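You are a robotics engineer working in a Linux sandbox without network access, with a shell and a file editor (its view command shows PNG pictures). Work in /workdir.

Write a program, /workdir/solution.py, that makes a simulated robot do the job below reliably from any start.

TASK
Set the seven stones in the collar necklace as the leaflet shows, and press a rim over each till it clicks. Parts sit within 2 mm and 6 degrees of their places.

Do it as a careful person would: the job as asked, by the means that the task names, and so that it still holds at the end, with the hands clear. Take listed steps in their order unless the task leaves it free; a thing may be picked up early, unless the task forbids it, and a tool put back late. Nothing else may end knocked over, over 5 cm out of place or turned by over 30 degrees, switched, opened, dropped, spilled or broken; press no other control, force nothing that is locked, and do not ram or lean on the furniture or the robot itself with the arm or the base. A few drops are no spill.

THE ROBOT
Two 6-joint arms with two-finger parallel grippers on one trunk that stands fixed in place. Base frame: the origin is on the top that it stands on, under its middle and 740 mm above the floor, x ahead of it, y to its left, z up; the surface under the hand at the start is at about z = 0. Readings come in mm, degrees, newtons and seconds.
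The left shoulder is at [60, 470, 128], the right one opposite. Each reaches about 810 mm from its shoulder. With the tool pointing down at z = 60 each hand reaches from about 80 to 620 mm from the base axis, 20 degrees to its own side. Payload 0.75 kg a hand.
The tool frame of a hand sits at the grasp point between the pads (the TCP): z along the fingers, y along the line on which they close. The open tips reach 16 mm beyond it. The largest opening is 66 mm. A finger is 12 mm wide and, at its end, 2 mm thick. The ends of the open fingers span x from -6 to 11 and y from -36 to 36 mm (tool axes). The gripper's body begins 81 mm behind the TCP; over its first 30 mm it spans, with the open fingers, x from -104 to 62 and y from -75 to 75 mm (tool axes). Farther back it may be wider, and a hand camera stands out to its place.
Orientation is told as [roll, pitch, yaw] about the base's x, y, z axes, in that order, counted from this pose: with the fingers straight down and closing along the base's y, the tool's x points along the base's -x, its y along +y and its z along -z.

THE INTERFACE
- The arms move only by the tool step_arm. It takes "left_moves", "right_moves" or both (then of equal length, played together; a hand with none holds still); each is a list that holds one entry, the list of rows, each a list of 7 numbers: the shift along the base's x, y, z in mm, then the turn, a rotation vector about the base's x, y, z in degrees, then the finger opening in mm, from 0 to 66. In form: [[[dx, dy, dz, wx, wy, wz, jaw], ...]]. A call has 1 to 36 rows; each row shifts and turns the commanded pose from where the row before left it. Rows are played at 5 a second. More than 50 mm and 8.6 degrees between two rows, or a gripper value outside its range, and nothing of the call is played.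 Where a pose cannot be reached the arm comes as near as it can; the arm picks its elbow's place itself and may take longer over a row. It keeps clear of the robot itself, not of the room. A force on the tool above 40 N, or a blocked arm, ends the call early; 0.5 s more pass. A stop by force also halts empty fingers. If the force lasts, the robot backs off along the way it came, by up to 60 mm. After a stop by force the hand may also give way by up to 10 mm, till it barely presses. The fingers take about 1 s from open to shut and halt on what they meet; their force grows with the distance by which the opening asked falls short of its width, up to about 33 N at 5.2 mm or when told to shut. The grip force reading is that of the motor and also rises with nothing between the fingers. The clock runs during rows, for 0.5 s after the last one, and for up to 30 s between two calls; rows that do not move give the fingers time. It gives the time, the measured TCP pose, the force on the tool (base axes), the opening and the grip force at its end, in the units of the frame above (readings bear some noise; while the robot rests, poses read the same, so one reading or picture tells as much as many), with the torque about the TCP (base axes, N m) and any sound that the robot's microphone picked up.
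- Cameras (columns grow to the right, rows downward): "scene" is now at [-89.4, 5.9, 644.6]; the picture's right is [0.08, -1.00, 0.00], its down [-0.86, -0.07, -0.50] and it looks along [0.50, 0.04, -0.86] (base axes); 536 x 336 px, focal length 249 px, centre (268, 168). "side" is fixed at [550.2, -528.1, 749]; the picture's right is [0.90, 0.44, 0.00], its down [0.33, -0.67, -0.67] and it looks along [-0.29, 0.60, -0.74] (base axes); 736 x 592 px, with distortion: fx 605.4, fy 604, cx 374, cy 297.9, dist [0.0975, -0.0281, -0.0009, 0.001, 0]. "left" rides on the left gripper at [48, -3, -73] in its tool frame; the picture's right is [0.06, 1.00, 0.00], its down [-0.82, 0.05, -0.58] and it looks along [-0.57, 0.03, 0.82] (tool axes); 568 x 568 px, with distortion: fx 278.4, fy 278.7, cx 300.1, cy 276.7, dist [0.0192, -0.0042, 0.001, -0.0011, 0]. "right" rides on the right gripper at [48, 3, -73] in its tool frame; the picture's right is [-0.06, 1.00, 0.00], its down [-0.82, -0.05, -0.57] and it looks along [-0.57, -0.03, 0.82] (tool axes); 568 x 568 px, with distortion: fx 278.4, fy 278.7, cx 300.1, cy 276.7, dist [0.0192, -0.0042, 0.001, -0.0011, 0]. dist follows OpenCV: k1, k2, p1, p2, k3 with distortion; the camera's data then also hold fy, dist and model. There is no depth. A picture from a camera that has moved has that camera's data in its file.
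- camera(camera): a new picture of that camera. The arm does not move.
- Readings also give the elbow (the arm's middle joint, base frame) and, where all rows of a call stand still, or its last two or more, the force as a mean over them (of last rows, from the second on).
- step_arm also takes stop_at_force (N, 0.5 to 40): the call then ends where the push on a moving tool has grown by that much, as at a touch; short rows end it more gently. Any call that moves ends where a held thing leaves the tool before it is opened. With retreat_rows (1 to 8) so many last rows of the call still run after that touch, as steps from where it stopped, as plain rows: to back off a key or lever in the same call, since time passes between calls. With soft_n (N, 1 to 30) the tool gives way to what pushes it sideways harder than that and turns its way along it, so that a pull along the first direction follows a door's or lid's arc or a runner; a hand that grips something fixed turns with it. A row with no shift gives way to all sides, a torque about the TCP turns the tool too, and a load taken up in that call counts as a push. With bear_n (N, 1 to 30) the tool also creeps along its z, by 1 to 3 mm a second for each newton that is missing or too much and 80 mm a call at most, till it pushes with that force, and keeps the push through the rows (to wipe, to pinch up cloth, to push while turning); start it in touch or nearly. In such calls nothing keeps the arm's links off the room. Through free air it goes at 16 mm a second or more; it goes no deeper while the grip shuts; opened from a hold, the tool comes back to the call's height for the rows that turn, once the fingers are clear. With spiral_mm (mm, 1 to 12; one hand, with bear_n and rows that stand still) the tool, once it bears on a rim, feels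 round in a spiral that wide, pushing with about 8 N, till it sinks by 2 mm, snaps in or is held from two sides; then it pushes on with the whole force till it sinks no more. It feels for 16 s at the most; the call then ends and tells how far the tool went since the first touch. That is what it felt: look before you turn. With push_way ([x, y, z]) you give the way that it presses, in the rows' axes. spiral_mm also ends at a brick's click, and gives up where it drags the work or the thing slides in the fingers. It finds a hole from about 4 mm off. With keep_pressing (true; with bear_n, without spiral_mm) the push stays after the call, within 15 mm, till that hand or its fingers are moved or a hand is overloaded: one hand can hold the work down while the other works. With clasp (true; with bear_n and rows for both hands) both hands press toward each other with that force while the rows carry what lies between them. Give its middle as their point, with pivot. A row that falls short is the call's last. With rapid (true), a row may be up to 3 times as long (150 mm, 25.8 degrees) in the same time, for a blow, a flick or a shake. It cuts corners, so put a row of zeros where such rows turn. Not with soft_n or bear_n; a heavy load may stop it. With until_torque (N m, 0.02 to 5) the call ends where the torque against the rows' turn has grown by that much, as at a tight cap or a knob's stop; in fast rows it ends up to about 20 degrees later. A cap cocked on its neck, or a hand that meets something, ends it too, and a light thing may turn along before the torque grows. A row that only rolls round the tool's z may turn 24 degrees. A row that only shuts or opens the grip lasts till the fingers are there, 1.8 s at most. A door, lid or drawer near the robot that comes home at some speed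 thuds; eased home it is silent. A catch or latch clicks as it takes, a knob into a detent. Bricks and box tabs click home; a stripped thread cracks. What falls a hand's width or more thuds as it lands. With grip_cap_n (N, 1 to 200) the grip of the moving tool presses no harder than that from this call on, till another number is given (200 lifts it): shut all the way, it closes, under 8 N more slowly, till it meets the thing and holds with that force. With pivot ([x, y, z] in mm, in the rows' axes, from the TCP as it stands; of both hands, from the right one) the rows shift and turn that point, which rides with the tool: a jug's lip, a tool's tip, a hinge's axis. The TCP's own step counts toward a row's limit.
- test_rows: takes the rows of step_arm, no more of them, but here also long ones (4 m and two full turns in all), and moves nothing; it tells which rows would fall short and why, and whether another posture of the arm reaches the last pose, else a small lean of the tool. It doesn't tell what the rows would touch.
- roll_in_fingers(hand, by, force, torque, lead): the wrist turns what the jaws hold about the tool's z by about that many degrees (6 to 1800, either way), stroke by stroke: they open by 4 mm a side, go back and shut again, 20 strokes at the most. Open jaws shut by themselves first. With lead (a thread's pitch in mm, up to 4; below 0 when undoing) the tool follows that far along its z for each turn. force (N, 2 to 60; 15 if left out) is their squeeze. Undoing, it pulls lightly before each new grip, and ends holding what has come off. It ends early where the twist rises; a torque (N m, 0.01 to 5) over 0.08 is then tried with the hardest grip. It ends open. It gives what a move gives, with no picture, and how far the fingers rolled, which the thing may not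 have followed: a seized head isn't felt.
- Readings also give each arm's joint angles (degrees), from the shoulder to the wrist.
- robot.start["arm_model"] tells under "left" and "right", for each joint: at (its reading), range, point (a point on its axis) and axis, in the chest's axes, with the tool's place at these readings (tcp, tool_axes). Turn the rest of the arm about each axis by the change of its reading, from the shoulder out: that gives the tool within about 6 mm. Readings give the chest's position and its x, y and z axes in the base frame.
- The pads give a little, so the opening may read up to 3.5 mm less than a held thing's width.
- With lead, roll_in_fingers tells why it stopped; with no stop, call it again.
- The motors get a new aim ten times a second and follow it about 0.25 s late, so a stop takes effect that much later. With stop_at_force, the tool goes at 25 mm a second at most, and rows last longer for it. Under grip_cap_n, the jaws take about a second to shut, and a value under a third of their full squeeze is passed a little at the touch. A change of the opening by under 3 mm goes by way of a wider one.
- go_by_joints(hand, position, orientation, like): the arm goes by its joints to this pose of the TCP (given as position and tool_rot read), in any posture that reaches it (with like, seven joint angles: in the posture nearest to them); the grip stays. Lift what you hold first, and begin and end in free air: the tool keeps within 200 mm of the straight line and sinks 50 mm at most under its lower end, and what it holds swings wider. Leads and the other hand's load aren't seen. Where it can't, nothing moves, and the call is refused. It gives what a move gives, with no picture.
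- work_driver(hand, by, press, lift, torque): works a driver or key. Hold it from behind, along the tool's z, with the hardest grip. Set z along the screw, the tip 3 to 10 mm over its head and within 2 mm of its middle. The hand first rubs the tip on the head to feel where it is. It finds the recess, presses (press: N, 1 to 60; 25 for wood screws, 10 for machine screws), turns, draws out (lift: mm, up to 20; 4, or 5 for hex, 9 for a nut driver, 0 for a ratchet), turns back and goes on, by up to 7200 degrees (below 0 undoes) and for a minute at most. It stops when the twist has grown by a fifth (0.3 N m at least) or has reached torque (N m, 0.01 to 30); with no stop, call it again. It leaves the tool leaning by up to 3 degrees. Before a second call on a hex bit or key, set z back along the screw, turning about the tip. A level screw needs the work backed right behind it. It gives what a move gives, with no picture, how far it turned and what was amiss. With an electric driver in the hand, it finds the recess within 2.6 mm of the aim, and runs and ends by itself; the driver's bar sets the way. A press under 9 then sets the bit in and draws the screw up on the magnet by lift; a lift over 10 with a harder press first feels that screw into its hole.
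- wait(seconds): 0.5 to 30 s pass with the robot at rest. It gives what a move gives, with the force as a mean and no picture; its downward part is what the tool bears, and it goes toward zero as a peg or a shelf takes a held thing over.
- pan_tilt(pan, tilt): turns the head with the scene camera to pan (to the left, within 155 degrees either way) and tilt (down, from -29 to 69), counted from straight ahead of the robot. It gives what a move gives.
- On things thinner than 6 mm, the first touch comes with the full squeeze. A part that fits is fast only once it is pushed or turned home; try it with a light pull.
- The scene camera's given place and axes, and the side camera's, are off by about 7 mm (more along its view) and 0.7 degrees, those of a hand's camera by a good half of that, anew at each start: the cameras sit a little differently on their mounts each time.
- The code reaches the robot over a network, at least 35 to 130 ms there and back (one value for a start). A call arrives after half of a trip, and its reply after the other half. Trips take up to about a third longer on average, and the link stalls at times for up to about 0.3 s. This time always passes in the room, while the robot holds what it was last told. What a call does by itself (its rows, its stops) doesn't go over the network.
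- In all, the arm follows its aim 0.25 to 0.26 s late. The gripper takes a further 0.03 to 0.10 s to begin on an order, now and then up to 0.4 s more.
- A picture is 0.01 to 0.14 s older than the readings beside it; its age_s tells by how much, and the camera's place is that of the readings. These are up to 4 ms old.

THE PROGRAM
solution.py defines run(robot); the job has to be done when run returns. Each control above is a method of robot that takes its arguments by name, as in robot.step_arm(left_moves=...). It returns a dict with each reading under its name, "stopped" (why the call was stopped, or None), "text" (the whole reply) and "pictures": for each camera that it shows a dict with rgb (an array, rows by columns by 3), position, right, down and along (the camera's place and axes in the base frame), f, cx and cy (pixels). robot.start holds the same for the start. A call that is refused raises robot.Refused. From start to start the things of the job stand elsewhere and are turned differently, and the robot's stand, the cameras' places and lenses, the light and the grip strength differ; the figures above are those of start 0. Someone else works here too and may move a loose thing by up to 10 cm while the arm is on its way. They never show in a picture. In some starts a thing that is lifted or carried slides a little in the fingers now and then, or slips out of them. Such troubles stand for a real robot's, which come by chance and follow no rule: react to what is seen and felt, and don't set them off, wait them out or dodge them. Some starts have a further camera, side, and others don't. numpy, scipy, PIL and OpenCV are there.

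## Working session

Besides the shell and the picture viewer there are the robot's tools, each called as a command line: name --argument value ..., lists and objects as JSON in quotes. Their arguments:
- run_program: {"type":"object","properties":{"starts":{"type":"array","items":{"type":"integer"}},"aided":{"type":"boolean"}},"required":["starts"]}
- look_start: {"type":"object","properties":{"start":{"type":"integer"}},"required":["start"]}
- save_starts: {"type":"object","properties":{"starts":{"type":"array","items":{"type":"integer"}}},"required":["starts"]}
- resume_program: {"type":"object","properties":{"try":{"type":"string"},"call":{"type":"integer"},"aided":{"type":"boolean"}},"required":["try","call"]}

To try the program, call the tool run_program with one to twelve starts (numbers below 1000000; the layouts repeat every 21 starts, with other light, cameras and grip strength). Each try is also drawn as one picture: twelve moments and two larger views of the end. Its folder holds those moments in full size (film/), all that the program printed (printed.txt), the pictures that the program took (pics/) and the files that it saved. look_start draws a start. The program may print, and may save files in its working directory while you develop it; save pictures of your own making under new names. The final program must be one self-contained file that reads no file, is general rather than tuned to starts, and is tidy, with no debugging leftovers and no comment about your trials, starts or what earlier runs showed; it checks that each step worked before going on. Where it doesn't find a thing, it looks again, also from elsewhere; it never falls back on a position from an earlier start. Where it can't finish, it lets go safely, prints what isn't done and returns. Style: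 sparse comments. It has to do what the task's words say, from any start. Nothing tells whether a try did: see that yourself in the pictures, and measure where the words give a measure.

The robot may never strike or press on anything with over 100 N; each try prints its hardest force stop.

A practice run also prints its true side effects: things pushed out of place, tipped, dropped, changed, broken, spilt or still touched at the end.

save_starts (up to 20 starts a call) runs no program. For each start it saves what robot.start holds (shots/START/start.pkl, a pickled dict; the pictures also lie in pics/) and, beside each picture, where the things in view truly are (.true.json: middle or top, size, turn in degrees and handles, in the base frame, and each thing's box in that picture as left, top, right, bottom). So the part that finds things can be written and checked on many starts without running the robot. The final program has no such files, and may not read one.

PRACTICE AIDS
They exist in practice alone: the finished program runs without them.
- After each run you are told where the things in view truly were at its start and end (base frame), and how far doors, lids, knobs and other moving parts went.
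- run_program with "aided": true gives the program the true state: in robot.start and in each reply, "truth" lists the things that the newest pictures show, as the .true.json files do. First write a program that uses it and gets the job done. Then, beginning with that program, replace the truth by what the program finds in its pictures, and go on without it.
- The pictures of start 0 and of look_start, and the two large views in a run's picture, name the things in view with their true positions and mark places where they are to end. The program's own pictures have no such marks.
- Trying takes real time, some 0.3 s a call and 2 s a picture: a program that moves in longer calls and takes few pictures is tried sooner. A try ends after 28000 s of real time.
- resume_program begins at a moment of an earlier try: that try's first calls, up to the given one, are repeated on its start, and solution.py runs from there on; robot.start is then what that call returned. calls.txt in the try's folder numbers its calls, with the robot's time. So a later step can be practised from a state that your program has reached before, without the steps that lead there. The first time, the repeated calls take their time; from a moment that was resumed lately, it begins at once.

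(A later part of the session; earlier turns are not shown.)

run_program --starts '[109,79,80,81,82,84,86,87,88,90,91,48]' --aided true

```text
start 109: the program ran to its end; ended at 704 s after 325 calls; force stops 0; side effects: none; picture: runs/030_start109/film.png
truly, at the start (base frame, mm): turquoise cabochon middle [488.0, 200.0, 14.0], turned -33.0 degrees; carnelian cabochon middle [390.0, 248.0, 22.0], turned 127.0 degrees; carnelian cabochon middle [390.0, 124.0, 22.0], turned 164.0 degrees; moonstone cabochon middle [300.0, 209.0, 22.0], turned -159.0 degrees; moonstone cabochon middle [300.0, 117.0, 22.0], turned -122.0 degrees; lapis cabochon middle [300.0, 163.0, 22.0], turned -85.0 degrees; lapis cabochon middle [300.0, 255.0, 22.0], turned -48.0 degrees; large bezel rim middle [390.0, -226.0, 20.0], turned 90.0 degrees; medium bezel rim middle [390.0, -164.0, 20.0], turned 90.0 degrees; medium bezel rim middle [390.0, -288.0, 20.0], turned 90.0 degrees; small bezel rim middle [300.0, -295.0, 20.0], turned 90.0 degrees; small bezel rim middle [300.0, -249.0, 20.0], turned 90.0 degrees; small bezel rim middle [300.0, -203.0, 20.0], turned 90.0 degrees; small bezel rim middle [300.0, -157.0, 20.0], turned 90.0 degrees; collar setting block middle [335.0, -20.0, 24.0], turned -90.0 degrees; green work board middle [375.0, -20.0, 8.0], turned -90.0 degrees
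truly, at the end (base frame, mm): turquoise cabochon middle [261.0, -20.0, 44.0], turned 28.0 degrees; carnelian cabochon middle [269.0, -56.0, 43.0], turned -163.0 degrees; carnelian cabochon middle [269.0, 17.0, 43.0], turned 154.0 degrees; moonstone cabochon middle [288.0, -82.0, 43.0], turned -81.0 degrees; moonstone cabochon middle [288.0, 43.0, 43.0], turned 177.0 degrees; lapis cabochon middle [313.0, 60.0, 43.0], turned -150.0 degrees; lapis cabochon middle [313.0, -99.0, 43.0], turned 45.0 degrees; large bezel rim middle [261.0, -20.0, 41.0], turned 76.0 degrees; medium bezel rim middle [269.0, 17.0, 41.0], turned 51.0 degrees; medium bezel rim middle [269.0, -56.0, 41.0], turned 100.0 degrees; small bezel rim middle [313.0, -98.0, 41.0], turned 157.0 degrees; small bezel rim middle [313.0, 59.0, 41.0], turned 9.0 degrees; small bezel rim middle [288.0, -82.0, 41.0], turned 136.0 degrees; small bezel rim middle [288.0, 43.0, 41.0], turned 43.0 degrees; purple cloth middle [377.0, -473.0, 0.0], its own corners [[249.0, -343.0, 1.0], [245.0, -592.0, 1.0], [497.0, -599.0, 1.0], [501.0, -350.0, 2.0]], 100% lying open; collar setting block middle [335.0, -20.0, 24.0], turned -90.0 degrees
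All stones and rims are set.
END calls 325 pics 79 sim 704 real 956 cpu 36

start 79: the program ran to its end; ended at 610 s after 287 calls; force stops 0; side effects: none; picture: runs/030_start79/film.png
truly, at the start (base frame, mm): turquoise cabochon middle [199.0, 217.0, 14.0], turned -116.0 degrees; carnelian cabochon middle [340.0, 248.0, 22.0], turned 127.0 degrees; carnelian cabochon middle [340.0, 124.0, 22.0], turned 164.0 degrees; moonstone cabochon middle [250.0, 209.0, 22.0], turned -159.0 degrees; moonstone cabochon middle [250.0, 117.0, 22.0], turned -122.0 degrees; lapis cabochon middle [250.0, 163.0, 22.0], turned -85.0 degrees; lapis cabochon middle [250.0, 255.0, 22.0], turned -48.0 degrees; large bezel rim middle [340.0, -226.0, 20.0], turned 90.0 degrees; medium bezel rim middle [340.0, -164.0, 20.0], turned 90.0 degrees; medium bezel rim middle [340.0, -288.0, 20.0], turned 90.0 degrees; small bezel rim middle [250.0, -295.0, 20.0], turned 90.0 degrees; small bezel rim middle [250.0, -249.0, 20.0], turned 90.0 degrees; small bezel rim middle [250.0, -203.0, 20.0], turned 90.0 degrees; small bezel rim middle [250.0, -157.0, 20.0], turned 90.0 degrees; collar setting block middle [285.0, -20.0, 24.0], turned -90.0 degrees; green work board middle [325.0, -20.0, 8.0], turned -90.0 degrees
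truly, at the end (base frame, mm): turquoise cabochon middle [210.0, -20.0, 44.0], turned -130.0 degrees; carnelian cabochon middle [219.0, -57.0, 43.0], turned 168.0 degrees; carnelian cabochon middle [218.0, 16.0, 43.0], turned 154.0 degrees; moonstone cabochon middle [238.0, -82.0, 43.0], turned -82.0 degrees; moonstone cabochon middle [237.0, 42.0, 43.0], turned 177.0 degrees; lapis cabochon middle [262.0, 59.0, 43.0], turned -151.0 degrees; lapis cabochon middle [262.0, -99.0, 43.0], turned 48.0 degrees; large bezel rim middle [210.0, -20.0, 41.0], turned 75.0 degrees; medium bezel rim middle [218.0, 16.0, 41.0], turned 51.0 degrees; medium bezel rim middle [219.0, -57.0, 41.0], turned 101.0 degrees; small bezel rim middle [263.0, -99.0, 41.0], turned 157.0 degrees; small bezel rim middle [262.0, 59.0, 41.0], turned 9.0 degrees; small bezel rim middle [238.0, -83.0, 41.0], turned 137.0 degrees; small bezel rim middle [237.0, 42.0, 41.0], turned 58.0 degrees; purple cloth middle [327.0, -473.0, 0.0], its own corners [[199.0, -343.0, 1.0], [195.0, -592.0, 1.0], [447.0, -599.0, 1.0], [451.0, -350.0, 2.0]], 100% lying open; collar setting block middle [284.0, -20.0, 24.0], turned -90.0 degrees
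All stones and rims are set.
END calls 287 pics 75 sim 610 real 890 cpu 35

start 80: the program ran to its end; ended at 696 s after 310 calls; force stops 0; side effects: none; picture: runs/030_start80/film.png
truly, at the start (base frame, mm): turquoise cabochon middle [418.0, 177.0, 14.0], turned 165.0 degrees; carnelian cabochon middle [340.0, 298.0, 22.0], turned 127.0 degrees; carnelian cabochon middle [340.0, 174.0, 22.0], turned 164.0 degrees; moonstone cabochon middle [250.0, 259.0, 22.0], turned -159.0 degrees; moonstone cabochon middle [250.0, 167.0, 22.0], turned -122.0 degrees; lapis cabochon middle [250.0, 213.0, 22.0], turned -85.0 degrees; lapis cabochon middle [250.0, 305.0, 22.0], turned -48.0 degrees; large bezel rim middle [340.0, -176.0, 20.0], turned 90.0 degrees; medium bezel rim middle [340.0, -114.0, 20.0], turned 90.0 degrees; medium bezel rim middle [340.0, -238.0, 20.0], turned 90.0 degrees; small bezel rim middle [250.0, -245.0, 20.0], turned 90.0 degrees; small bezel rim middle [250.0, -199.0, 20.0], turned 90.0 degrees; small bezel rim middle [250.0, -153.0, 20.0], turned 90.0 degrees; small bezel rim middle [250.0, -107.0, 20.0], turned 90.0 degrees; collar setting block middle [285.0, 30.0, 24.0], turned -90.0 degrees; green work board middle [325.0, 30.0, 8.0], turned -90.0 degrees
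truly, at the end (base frame, mm): turquoise cabochon middle [211.0, 29.0, 44.0], turned -164.0 degrees; carnelian cabochon middle [219.0, -7.0, 43.0], turned 168.0 degrees; carnelian cabochon middle [219.0, 66.0, 43.0], turned 155.0 degrees; moonstone cabochon middle [238.0, -33.0, 43.0], turned -112.0 degrees; moonstone cabochon middle [238.0, 92.0, 43.0], turned 177.0 degrees; lapis cabochon middle [262.0, 109.0, 43.0], turned -152.0 degrees; lapis cabochon middle [263.0, -49.0, 43.0], turned 34.0 degrees; large bezel rim middle [211.0, 30.0, 41.0], turned 75.0 degrees; medium bezel rim middle [219.0, 66.0, 41.0], turned 50.0 degrees; medium bezel rim middle [219.0, -7.0, 41.0], turned 100.0 degrees; small bezel rim middle [263.0, -49.0, 41.0], turned 156.0 degrees; small bezel rim middle [262.0, 109.0, 41.0], turned -7.0 degrees; small bezel rim middle [238.0, -33.0, 41.0], turned 137.0 degrees; small bezel rim middle [237.0, 92.0, 41.0], turned 28.0 degrees; purple cloth middle [327.0, -424.0, 0.0], its own corners [[199.0, -293.0, 1.0], [194.0, -542.0, 1.0], [447.0, -549.0, 1.0], [451.0, -300.0, 2.0]], 100% lying open; collar setting block middle [285.0, 30.0, 24.0], turned -90.0 degrees
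All stones and rims are set.
END calls 310 pics 83 sim 696 real 966 cpu 48

start 81: the program ran to its end; ended at 666 s after 302 calls; force stops 0; side effects: none; picture: runs/030_start81/film.png
truly, at the start (base frame, mm): turquoise cabochon middle [163.0, 215.0, 6.0], turned -79.0 degrees; carnelian cabochon middle [340.0, 298.0, 22.0], turned 127.0 degrees; carnelian cabochon middle [340.0, 174.0, 22.0], turned 164.0 degrees; moonstone cabochon middle [250.0, 259.0, 22.0], turned -159.0 degrees; moonstone cabochon middle [250.0, 167.0, 22.0], turned -122.0 degrees; lapis cabochon middle [250.0, 213.0, 22.0], turned -85.0 degrees; lapis cabochon middle [250.0, 305.0, 22.0], turned -48.0 degrees; large bezel rim middle [340.0, -176.0, 20.0], turned 90.0 degrees; medium bezel rim middle [340.0, -114.0, 20.0], turned 90.0 degrees; medium bezel rim middle [340.0, -238.0, 20.0], turned 90.0 degrees; small bezel rim middle [250.0, -245.0, 20.0], turned 90.0 degrees; small bezel rim middle [250.0, -199.0, 20.0], turned 90.0 degrees; small bezel rim middle [250.0, -153.0, 20.0], turned 90.0 degrees; small bezel rim middle [250.0, -107.0, 20.0], turned 90.0 degrees; collar setting block middle [285.0, 30.0, 24.0], turned -90.0 degrees; green work board middle [325.0, 30.0, 8.0], turned -90.0 degrees
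truly, at the end (base frame, mm): turquoise cabochon middle [211.0, 28.0, 44.0], turned -168.0 degrees; carnelian cabochon middle [219.0, -9.0, 43.0], turned 168.0 degrees; carnelian cabochon middle [218.0, 64.0, 43.0], turned 155.0 degrees; moonstone cabochon middle [238.0, -34.0, 43.0], turned -112.0 degrees; moonstone cabochon middle [237.0, 90.0, 43.0], turned 177.0 degrees; lapis cabochon middle [261.0, 107.0, 43.0], turned -150.0 degrees; lapis cabochon middle [263.0, -50.0, 43.0], turned 19.0 degrees; large bezel rim middle [211.0, 28.0, 41.0], turned 76.0 degrees; medium bezel rim middle [218.0, 64.0, 41.0], turned 36.0 degrees; medium bezel rim middle [219.0, -9.0, 41.0], turned 101.0 degrees; small bezel rim middle [263.0, -51.0, 41.0], turned 157.0 degrees; small bezel rim middle [261.0, 107.0, 41.0], turned 9.0 degrees; small bezel rim middle [238.0, -34.0, 41.0], turned 137.0 degrees; small bezel rim middle [237.0, 90.0, 41.0], turned 43.0 degrees; purple cloth middle [327.0, -423.0, 0.0], its own corners [[199.0, -293.0, 1.0], [195.0, -542.0, 1.0], [447.0, -549.0, 1.0], [451.0, -300.0, 2.0]], 100% lying open; collar setting block middle [285.0, 28.0, 24.0], turned -89.0 degrees
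All stones and rims are set.
END calls 302 pics 77 sim 666 real 939 cpu 36

start 82: the program ran to its end; ended at 745 s after 334 calls; force stops 0; side effects: none; picture: runs/030_start82/film.png
truly, at the start (base frame, mm): turquoise cabochon middle [210.0, 147.0, 6.0], turned -40.0 degrees; carnelian cabochon middle [390.0, 248.0, 22.0], turned 127.0 degrees; carnelian cabochon middle [390.0, 124.0, 22.0], turned 164.0 degrees; moonstone cabochon middle [300.0, 209.0, 22.0], turned -159.0 degrees; moonstone cabochon middle [300.0, 117.0, 22.0], turned -122.0 degrees; lapis cabochon middle [300.0, 163.0, 22.0], turned -85.0 degrees; lapis cabochon middle [300.0, 255.0, 22.0], turned -48.0 degrees; large bezel rim middle [390.0, -226.0, 20.0], turned 90.0 degrees; medium bezel rim middle [390.0, -164.0, 20.0], turned 90.0 degrees; medium bezel rim middle [390.0, -288.0, 20.0], turned 90.0 degrees; small bezel rim middle [300.0, -295.0, 20.0], turned 90.0 degrees; small bezel rim middle [300.0, -249.0, 20.0], turned 90.0 degrees; small bezel rim middle [300.0, -203.0, 20.0], turned 90.0 degrees; small bezel rim middle [300.0, -157.0, 20.0], turned 90.0 degrees; collar setting block middle [335.0, -20.0, 24.0], turned -90.0 degrees; green work board middle [375.0, -20.0, 8.0], turned -90.0 degrees
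truly, at the end (base frame, mm): turquoise cabochon middle [261.0, -20.0, 44.0], turned -115.0 degrees; carnelian cabochon middle [268.0, -57.0, 43.0], turned -179.0 degrees; carnelian cabochon middle [268.0, 16.0, 43.0], turned 155.0 degrees; moonstone cabochon middle [287.0, -82.0, 43.0], turned -99.0 degrees; moonstone cabochon middle [287.0, 42.0, 43.0], turned 176.0 degrees; lapis cabochon middle [312.0, 59.0, 43.0], turned -151.0 degrees; lapis cabochon middle [312.0, -99.0, 43.0], turned 33.0 degrees; large bezel rim middle [260.0, -20.0, 41.0], turned 75.0 degrees; medium bezel rim middle [268.0, 16.0, 41.0], turned 51.0 degrees; medium bezel rim middle [268.0, -56.0, 41.0], turned 101.0 degrees; small bezel rim middle [312.0, -99.0, 41.0], turned 156.0 degrees; small bezel rim middle [312.0, 59.0, 41.0], turned 9.0 degrees; small bezel rim middle [287.0, -82.0, 41.0], turned 136.0 degrees; small bezel rim middle [287.0, 42.0, 41.0], turned 42.0 degrees; purple cloth middle [377.0, -474.0, 0.0], its own corners [[249.0, -343.0, 1.0], [244.0, -592.0, 1.0], [497.0, -599.0, 1.0], [501.0, -350.0, 2.0]], 100% lying open; collar setting block middle [334.0, -20.0, 24.0], turned -90.0 degrees
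All stones and rims are set.
END calls 334 pics 79 sim 745 real 989 cpu 36

start 84: the program ran to its end; ended at 2590 s after 1003 calls; force stops 0; side effects: none; picture: runs/030_start84/film.png
truly, at the start (base frame, mm): turquoise cabochon middle [186.0, 225.0, 14.0], turned -119.0 degrees; carnelian cabochon middle [340.0, 248.0, 22.0], turned 127.0 degrees; carnelian cabochon middle [340.0, 124.0, 22.0], turned 164.0 degrees; moonstone cabochon middle [250.0, 209.0, 22.0], turned -159.0 degrees; moonstone cabochon middle [250.0, 117.0, 22.0], turned -122.0 degrees; lapis cabochon middle [250.0, 163.0, 22.0], turned -85.0 degrees; lapis cabochon middle [250.0, 255.0, 22.0], turned -48.0 degrees; large bezel rim middle [340.0, -226.0, 20.0], turned 90.0 degrees; medium bezel rim middle [340.0, -164.0, 20.0], turned 90.0 degrees; medium bezel rim middle [340.0, -288.0, 20.0], turned 90.0 degrees; small bezel rim middle [250.0, -295.0, 20.0], turned 90.0 degrees; small bezel rim middle [250.0, -249.0, 20.0], turned 90.0 degrees; small bezel rim middle [250.0, -203.0, 20.0], turned 90.0 degrees; small bezel rim middle [250.0, -157.0, 20.0], turned 90.0 degrees; collar setting block middle [285.0, -20.0, 24.0], turned -90.0 degrees; green work board middle [325.0, -20.0, 8.0], turned -90.0 degrees
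truly, at the end (base frame, mm): turquoise cabochon middle [214.0, -18.0, 44.0], turned -133.0 degrees; carnelian cabochon middle [223.0, -54.0, 43.0], turned -162.0 degrees; carnelian cabochon middle [222.0, 19.0, 43.0], turned 155.0 degrees; moonstone cabochon middle [242.0, -80.0, 43.0], turned -86.0 degrees; moonstone cabochon middle [240.0, 44.0, 43.0], turned 178.0 degrees; lapis cabochon middle [265.0, 61.0, 43.0], turned -151.0 degrees; lapis cabochon middle [268.0, -96.0, 43.0], turned 31.0 degrees; large bezel rim middle [214.0, -18.0, 41.0], turned 76.0 degrees; medium bezel rim middle [222.0, 18.0, 41.0], turned 51.0 degrees; medium bezel rim middle [340.0, -288.0, 20.0], turned 90.0 degrees; small bezel rim middle [250.0, -295.0, 20.0], turned 90.0 degrees; small bezel rim middle [250.0, -249.0, 20.0], turned 90.0 degrees; small bezel rim middle [250.0, -203.0, 20.0], turned 90.0 degrees; small bezel rim middle [250.0, -157.0, 20.0], turned 90.0 degrees; purple cloth middle [327.0, -474.0, 0.0], its own corners [[199.0, -343.0, 1.0], [194.0, -592.0, 1.0], [447.0, -599.0, 1.0], [451.0, -350.0, 2.0]], 100% lying open; collar setting block middle [288.0, -17.0, 24.0], turned -89.0 degrees
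the fingers did not close on a large rim
the fingers did not close on a large rim
the large rim is no longer where it was
the fingers did not close on a medium rim
the fingers did not close on a medium rim
the medium rim lay badly for a grasp
the medium rim lay badly for a grasp
the fingers did not close on a medium rim
the fingers did not close on a medium rim
the fingers did not close on a medium rim
the fingers did not close on a medium rim
the fingers did not close on a medium rim
the fingers did not close on a medium rim
the medium rim lay badly for a grasp
the medium rim lay badly for a grasp
the fingers did not close on a medium rim
the fingers did not close on a medium rim
the fingers did not close on a medium rim
the fingers did not close on a medium rim
the medium rim lay badly for a grasp
the medium rim lay badly for a grasp
the medium rim for cup 5 cannot be found or set
Not done (cups counted from the left): medium rim at cup 5, small rim at cup 2, small rim at cup 6, small rim at cup 1, small rim at cup 7
END calls 1003 pics 382 sim 2590 real 3411 cpu 343

start 86: the program ran to its end; ended at 128 s after 50 calls; force stops 0; side effects: none; picture: runs/030_start86/film.png
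truly, at the start (base frame, mm): turquoise cabochon middle [244.0, 299.0, 6.0], turned 165.0 degrees; carnelian cabochon middle [390.0, 248.0, 22.0], turned 127.0 degrees; carnelian cabochon middle [390.0, 124.0, 22.0], turned 164.0 degrees; moonstone cabochon middle [300.0, 209.0, 22.0], turned -159.0 degrees; moonstone cabochon middle [300.0, 117.0, 22.0], turned -122.0 degrees; lapis cabochon middle [300.0, 163.0, 22.0], turned -85.0 degrees; lapis cabochon middle [300.0, 255.0, 22.0], turned -48.0 degrees; large bezel rim middle [390.0, -226.0, 20.0], turned 90.0 degrees; medium bezel rim middle [390.0, -164.0, 20.0], turned 90.0 degrees; medium bezel rim middle [390.0, -288.0, 20.0], turned 90.0 degrees; small bezel rim middle [300.0, -295.0, 20.0], turned 90.0 degrees; small bezel rim middle [300.0, -249.0, 20.0], turned 90.0 degrees; small bezel rim middle [300.0, -203.0, 20.0], turned 90.0 degrees; small bezel rim middle [300.0, -157.0, 20.0], turned 90.0 degrees; collar setting block middle [335.0, -20.0, 24.0], turned -90.0 degrees; green work board middle [375.0, -20.0, 8.0], turned -90.0 degrees
truly, at the end (base frame, mm): turquoise cabochon middle [244.0, 299.0, 6.0], turned 165.0 degrees; carnelian cabochon middle [390.0, 248.0, 22.0], turned 127.0 degrees; carnelian cabochon middle [390.0, 124.0, 22.0], turned 164.0 degrees; moonstone cabochon middle [300.0, 209.0, 22.0], turned -159.0 degrees; lapis cabochon middle [300.0, 255.0, 22.0], turned -48.0 degrees; large bezel rim middle [390.0, -226.0, 20.0], turned 90.0 degrees; medium bezel rim middle [390.0, -164.0, 20.0], turned 90.0 degrees; medium bezel rim middle [390.0, -288.0, 20.0], turned 90.0 degrees; small bezel rim middle [300.0, -295.0, 20.0], turned 90.0 degrees; small bezel rim middle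 [300.0, -249.0, 20.0], turned 90.0 degrees; small bezel rim middle [300.0, -203.0, 20.0], turned 90.0 degrees; small bezel rim middle [300.0, -157.0, 20.0], turned 90.0 degrees; purple cloth middle [377.0, -474.0, 0.0], its own corners [[249.0, -343.0, 1.0], [244.0, -592.0, 1.0], [497.0, -599.0, 1.0], [501.0, -350.0, 2.0]], 100% lying open; collar setting block middle [335.0, -20.0, 24.0], turned -90.0 degrees; green work board middle [375.0, -20.0, 8.0], turned -90.0 degrees
the left hand cannot reach [ 30.  20. 175.]
Not done (cups counted from the left): turquoise at cup 4, carnelian at cup 3, carnelian at cup 5, moonstone at cup 2, moonstone at cup 6, lapis at cup 1, lapis at cup 7, large rim at cup 4, medium rim at cup 3, medium rim at cup 5, small rim at cup 2, small rim at cup 6, small rim at cup 1, small rim at cup 7
END calls 50 pics 24 sim 128 real 198 cpu 24

start 87: the program ran to its end; ended at 1007 s after 457 calls; force stops 0; side effects: none; picture: runs/030_start87/film.png
truly, at the start (base frame, mm): turquoise cabochon middle [410.0, 306.0, 14.0], turned -55.0 degrees; carnelian cabochon middle [340.0, 348.0, 22.0], turned 127.0 degrees; carnelian cabochon middle [340.0, 224.0, 22.0], turned 164.0 degrees; moonstone cabochon middle [250.0, 309.0, 22.0], turned -159.0 degrees; moonstone cabochon middle [250.0, 217.0, 22.0], turned -122.0 degrees; lapis cabochon middle [250.0, 263.0, 22.0], turned -85.0 degrees; lapis cabochon middle [250.0, 355.0, 22.0], turned -48.0 degrees; large bezel rim middle [340.0, -126.0, 20.0], turned 90.0 degrees; medium bezel rim middle [340.0, -64.0, 20.0], turned 90.0 degrees; medium bezel rim middle [340.0, -188.0, 20.0], turned 90.0 degrees; small bezel rim middle [250.0, -195.0, 20.0], turned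 90.0 degrees; small bezel rim middle [250.0, -149.0, 20.0], turned 90.0 degrees; small bezel rim middle [250.0, -103.0, 20.0], turned 90.0 degrees; small bezel rim middle [250.0, -57.0, 20.0], turned 90.0 degrees; collar setting block middle [285.0, 80.0, 24.0], turned -90.0 degrees; green work board middle [325.0, 80.0, 8.0], turned -90.0 degrees
truly, at the end (base frame, mm): turquoise cabochon middle [211.0, 79.0, 44.0], turned -42.0 degrees; carnelian cabochon middle [219.0, 43.0, 43.0], turned 168.0 degrees; carnelian cabochon middle [218.0, 116.0, 43.0], turned 155.0 degrees; moonstone cabochon middle [238.0, 17.0, 43.0], turned -112.0 degrees; moonstone cabochon middle [238.0, 142.0, 43.0], turned 177.0 degrees; lapis cabochon middle [262.0, 158.0, 43.0], turned -151.0 degrees; lapis cabochon middle [263.0, 0.0, 43.0], turned 18.0 degrees; large bezel rim middle [211.0, 79.0, 41.0], turned 75.0 degrees; medium bezel rim middle [219.0, 116.0, 41.0], turned 35.0 degrees; medium bezel rim middle [219.0, 43.0, 41.0], turned 101.0 degrees; small bezel rim middle [262.0, 0.0, 41.0], turned 157.0 degrees; small bezel rim middle [262.0, 158.0, 41.0], turned 9.0 degrees; small bezel rim middle [238.0, 17.0, 41.0], turned 122.0 degrees; small bezel rim middle [237.0, 142.0, 41.0], turned 42.0 degrees; purple cloth middle [327.0, -374.0, 0.0], its own corners [[199.0, -243.0, 1.0], [194.0, -492.0, 1.0], [447.0, -499.0, 1.0], [451.0, -250.0, 2.0]], 100% lying open; collar setting block middle [285.0, 79.0, 24.0], turned -90.0 degrees
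the fingers did not close on a large rim
the large rim is no longer where it was
the fingers did not close on a medium rim
the small rim did not click
All stones and rims are set.
END calls 457 pics 140 sim 1007 real 1436 cpu 97

start 88: the program ran to its end; ended at 905 s after 386 calls; force stops 0; side effects: none; picture: runs/030_start88/film.png
truly, at the start (base frame, mm): turquoise cabochon middle [488.0, 200.0, 14.0], turned -33.0 degrees; carnelian cabochon middle [390.0, 248.0, 22.0], turned 127.0 degrees; carnelian cabochon middle [390.0, 124.0, 22.0], turned 164.0 degrees; moonstone cabochon middle [300.0, 209.0, 22.0], turned -159.0 degrees; moonstone cabochon middle [300.0, 117.0, 22.0], turned -122.0 degrees; lapis cabochon middle [300.0, 163.0, 22.0], turned -85.0 degrees; lapis cabochon middle [300.0, 255.0, 22.0], turned -48.0 degrees; large bezel rim middle [390.0, -226.0, 20.0], turned 90.0 degrees; medium bezel rim middle [390.0, -164.0, 20.0], turned 90.0 degrees; medium bezel rim middle [390.0, -288.0, 20.0], turned 90.0 degrees; small bezel rim middle [300.0, -295.0, 20.0], turned 90.0 degrees; small bezel rim middle [300.0, -249.0, 20.0], turned 90.0 degrees; small bezel rim middle [300.0, -203.0, 20.0], turned 90.0 degrees; small bezel rim middle [300.0, -157.0, 20.0], turned 90.0 degrees; collar setting block middle [335.0, -20.0, 24.0], turned -90.0 degrees; green work board middle [375.0, -20.0, 8.0], turned -90.0 degrees
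truly, at the end (base frame, mm): turquoise cabochon middle [260.0, -20.0, 44.0], turned 28.0 degrees; carnelian cabochon middle [268.0, -57.0, 43.0], turned -162.0 degrees; carnelian cabochon middle [267.0, 16.0, 43.0], turned 155.0 degrees; moonstone cabochon middle [287.0, -82.0, 43.0], turned -91.0 degrees; moonstone cabochon middle [285.0, 42.0, 43.0], turned 177.0 degrees; lapis cabochon middle [310.0, 59.0, 43.0], turned -149.0 degrees; lapis cabochon middle [312.0, -99.0, 43.0], turned 49.0 degrees; large bezel rim middle [259.0, -20.0, 41.0], turned 76.0 degrees; medium bezel rim middle [267.0, 16.0, 41.0], turned 51.0 degrees; medium bezel rim middle [268.0, -57.0, 41.0], turned 101.0 degrees; small bezel rim middle [312.0, -99.0, 41.0], turned 157.0 degrees; small bezel rim middle [310.0, 59.0, 41.0], turned 9.0 degrees; small bezel rim middle [287.0, -82.0, 41.0], turned 137.0 degrees; small bezel rim middle [286.0, 42.0, 41.0], turned 44.0 degrees; purple cloth middle [377.0, -473.0, 0.0], its own corners [[249.0, -343.0, 1.0], [245.0, -592.0, 1.0], [497.0, -599.0, 1.0], [501.0, -350.0, 2.0]], 100% lying open; collar setting block middle [333.0, -20.0, 24.0], turned -89.0 degrees
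the moonstone does not sit in its place
All stones and rims are set.
END calls 386 pics 97 sim 905 real 1196 cpu 46

start 90: the program ran to its end; ended at 708 s after 338 calls; force stops 0; side effects: none; picture: runs/030_start90/film.png
truly, at the start (base frame, mm): turquoise cabochon middle [398.0, 365.0, 6.0], turned -17.0 degrees; carnelian cabochon middle [390.0, 298.0, 22.0], turned 127.0 degrees; carnelian cabochon middle [390.0, 174.0, 22.0], turned 164.0 degrees; moonstone cabochon middle [300.0, 259.0, 22.0], turned -159.0 degrees; moonstone cabochon middle [300.0, 167.0, 22.0], turned -122.0 degrees; lapis cabochon middle [300.0, 213.0, 22.0], turned -85.0 degrees; lapis cabochon middle [300.0, 305.0, 22.0], turned -48.0 degrees; large bezel rim middle [390.0, -176.0, 20.0], turned 90.0 degrees; medium bezel rim middle [390.0, -114.0, 20.0], turned 90.0 degrees; medium bezel rim middle [390.0, -238.0, 20.0], turned 90.0 degrees; small bezel rim middle [300.0, -245.0, 20.0], turned 90.0 degrees; small bezel rim middle [300.0, -199.0, 20.0], turned 90.0 degrees; small bezel rim middle [300.0, -153.0, 20.0], turned 90.0 degrees; small bezel rim middle [300.0, -107.0, 20.0], turned 90.0 degrees; collar setting block middle [335.0, 30.0, 24.0], turned -90.0 degrees; green work board middle [375.0, 30.0, 8.0], turned -90.0 degrees
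truly, at the end (base frame, mm): turquoise cabochon middle [260.0, 29.0, 44.0], turned -15.0 degrees; carnelian cabochon middle [268.0, -7.0, 43.0], turned 168.0 degrees; carnelian cabochon middle [268.0, 65.0, 43.0], turned 154.0 degrees; moonstone cabochon middle [287.0, -34.0, 43.0], turned -113.0 degrees; moonstone cabochon middle [286.0, 91.0, 43.0], turned 177.0 degrees; lapis cabochon middle [311.0, 108.0, 43.0], turned -151.0 degrees; lapis cabochon middle [311.0, -49.0, 43.0], turned 168.0 degrees; large bezel rim middle [260.0, 29.0, 41.0], turned 76.0 degrees; medium bezel rim middle [268.0, 66.0, 41.0], turned -115.0 degrees; medium bezel rim middle [268.0, -7.0, 41.0], turned 100.0 degrees; small bezel rim middle [311.0, -50.0, 41.0], turned 156.0 degrees; small bezel rim middle [311.0, 108.0, 41.0], turned -143.0 degrees; small bezel rim middle [287.0, -33.0, 41.0], turned 150.0 degrees; small bezel rim middle [286.0, 92.0, 41.0], turned -107.0 degrees; purple cloth middle [377.0, -424.0, 0.0], its own corners [[249.0, -293.0, 1.0], [244.0, -542.0, 1.0], [497.0, -549.0, 1.0], [501.0, -300.0, 2.0]], 100% lying open; collar setting block middle [334.0, 29.0, 24.0], turned -90.0 degrees
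All stones and rims are set.
END calls 338 pics 84 sim 708 real 977 cpu 32

start 91: the program ran to its end; ended at 73 s after 34 calls; force stops 0; side effects: none; picture: runs/030_start91/film.png
truly, at the start (base frame, mm): turquoise cabochon middle [202.0, 117.0, 6.0], turned -94.0 degrees; carnelian cabochon middle [390.0, 248.0, 22.0], turned 127.0 degrees; carnelian cabochon middle [390.0, 124.0, 22.0], turned 164.0 degrees; moonstone cabochon middle [300.0, 209.0, 22.0], turned -159.0 degrees; moonstone cabochon middle [300.0, 117.0, 22.0], turned -122.0 degrees; lapis cabochon middle [300.0, 163.0, 22.0], turned -85.0 degrees; lapis cabochon middle [300.0, 255.0, 22.0], turned -48.0 degrees; large bezel rim middle [390.0, -226.0, 20.0], turned 90.0 degrees; medium bezel rim middle [390.0, -164.0, 20.0], turned 90.0 degrees; medium bezel rim middle [390.0, -288.0, 20.0], turned 90.0 degrees; small bezel rim middle [300.0, -295.0, 20.0], turned 90.0 degrees; small bezel rim middle [300.0, -249.0, 20.0], turned 90.0 degrees; small bezel rim middle [300.0, -203.0, 20.0], turned 90.0 degrees; small bezel rim middle [300.0, -157.0, 20.0], turned 90.0 degrees; collar setting block middle [335.0, -20.0, 24.0], turned -90.0 degrees; green work board middle [375.0, -20.0, 8.0], turned -90.0 degrees
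truly, at the end (base frame, mm): turquoise cabochon middle [202.0, 117.0, 6.0], turned -94.0 degrees; carnelian cabochon middle [390.0, 248.0, 22.0], turned 127.0 degrees; carnelian cabochon middle [390.0, 124.0, 22.0], turned 164.0 degrees; moonstone cabochon middle [300.0, 209.0, 22.0], turned -159.0 degrees; moonstone cabochon middle [300.0, 117.0, 22.0], turned -122.0 degrees; lapis cabochon middle [300.0, 163.0, 22.0], turned -85.0 degrees; lapis cabochon middle [300.0, 255.0, 22.0], turned -48.0 degrees; large bezel rim middle [390.0, -226.0, 20.0], turned 90.0 degrees; medium bezel rim middle [390.0, -164.0, 20.0], turned 90.0 degrees; medium bezel rim middle [390.0, -288.0, 20.0], turned 90.0 degrees; small bezel rim middle [300.0, -295.0, 20.0], turned 90.0 degrees; small bezel rim middle [300.0, -249.0, 20.0], turned 90.0 degrees; small bezel rim middle [300.0, -203.0, 20.0], turned 90.0 degrees; small bezel rim middle [300.0, -157.0, 20.0], turned 90.0 degrees; purple cloth middle [377.0, -474.0, 0.0], its own corners [[249.0, -343.0, 1.0], [244.0, -592.0, 1.0], [497.0, -599.0, 1.0], [501.0, -350.0, 2.0]], 100% lying open; collar setting block middle [335.0, -20.0, 24.0], turned -90.0 degrees
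the left hand cannot reach [-40.   0. 175.]
Not done (cups counted from the left): turquoise at cup 4, carnelian at cup 3, carnelian at cup 5, moonstone at cup 2, moonstone at cup 6, lapis at cup 1, lapis at cup 7, large rim at cup 4, medium rim at cup 3, medium rim at cup 5, small rim at cup 2, small rim at cup 6, small rim at cup 1, small rim at cup 7
END calls 34 pics 16 sim 73 real 120 cpu 13

start 48: the program ran to its end; ended at 730 s after 325 calls; force stops 0; side effects: none; picture: runs/030_start48/film.png
truly, at the start (base frame, mm): turquoise cabochon middle [398.0, 365.0, 6.0], turned -17.0 degrees; carnelian cabochon middle [390.0, 298.0, 22.0], turned 127.0 degrees; carnelian cabochon middle [390.0, 174.0, 22.0], turned 164.0 degrees; moonstone cabochon middle [300.0, 259.0, 22.0], turned -159.0 degrees; moonstone cabochon middle [300.0, 167.0, 22.0], turned -122.0 degrees; lapis cabochon middle [300.0, 213.0, 22.0], turned -85.0 degrees; lapis cabochon middle [300.0, 305.0, 22.0], turned -48.0 degrees; large bezel rim middle [390.0, -176.0, 20.0], turned 90.0 degrees; medium bezel rim middle [390.0, -114.0, 20.0], turned 90.0 degrees; medium bezel rim middle [390.0, -238.0, 20.0], turned 90.0 degrees; small bezel rim middle [300.0, -245.0, 20.0], turned 90.0 degrees; small bezel rim middle [300.0, -199.0, 20.0], turned 90.0 degrees; small bezel rim middle [300.0, -153.0, 20.0], turned 90.0 degrees; small bezel rim middle [300.0, -107.0, 20.0], turned 90.0 degrees; collar setting block middle [335.0, 30.0, 24.0], turned -90.0 degrees; green work board middle [375.0, 30.0, 8.0], turned -90.0 degrees
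truly, at the end (base frame, mm): turquoise cabochon middle [261.0, 30.0, 44.0], turned -17.0 degrees; carnelian cabochon middle [269.0, -7.0, 43.0], turned 170.0 degrees; carnelian cabochon middle [269.0, 66.0, 43.0], turned 155.0 degrees; moonstone cabochon middle [287.0, -33.0, 43.0], turned -125.0 degrees; moonstone cabochon middle [288.0, 92.0, 43.0], turned 177.0 degrees; lapis cabochon middle [313.0, 108.0, 43.0], turned -150.0 degrees; lapis cabochon middle [313.0, -49.0, 43.0], turned 168.0 degrees; large bezel rim middle [261.0, 30.0, 41.0], turned -88.0 degrees; medium bezel rim middle [269.0, 66.0, 41.0], turned -115.0 degrees; medium bezel rim middle [269.0, -7.0, 41.0], turned 99.0 degrees; small bezel rim middle [313.0, -49.0, 41.0], turned 156.0 degrees; small bezel rim middle [313.0, 109.0, 41.0], turned -142.0 degrees; small bezel rim middle [288.0, -33.0, 41.0], turned 151.0 degrees; small bezel rim middle [288.0, 92.0, 41.0], turned -111.0 degrees; purple cloth middle [377.0, -423.0, 0.0], its own corners [[249.0, -293.0, 1.0], [245.0, -542.0, 1.0], [497.0, -549.0, 1.0], [501.0, -300.0, 2.0]], 100% lying open; collar setting block middle [335.0, 30.0, 24.0], turned -90.0 degrees
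the moonstone is no longer where it was
All stones and rims are set.
END calls 325 pics 91 sim 730 real 979 cpu 34
```

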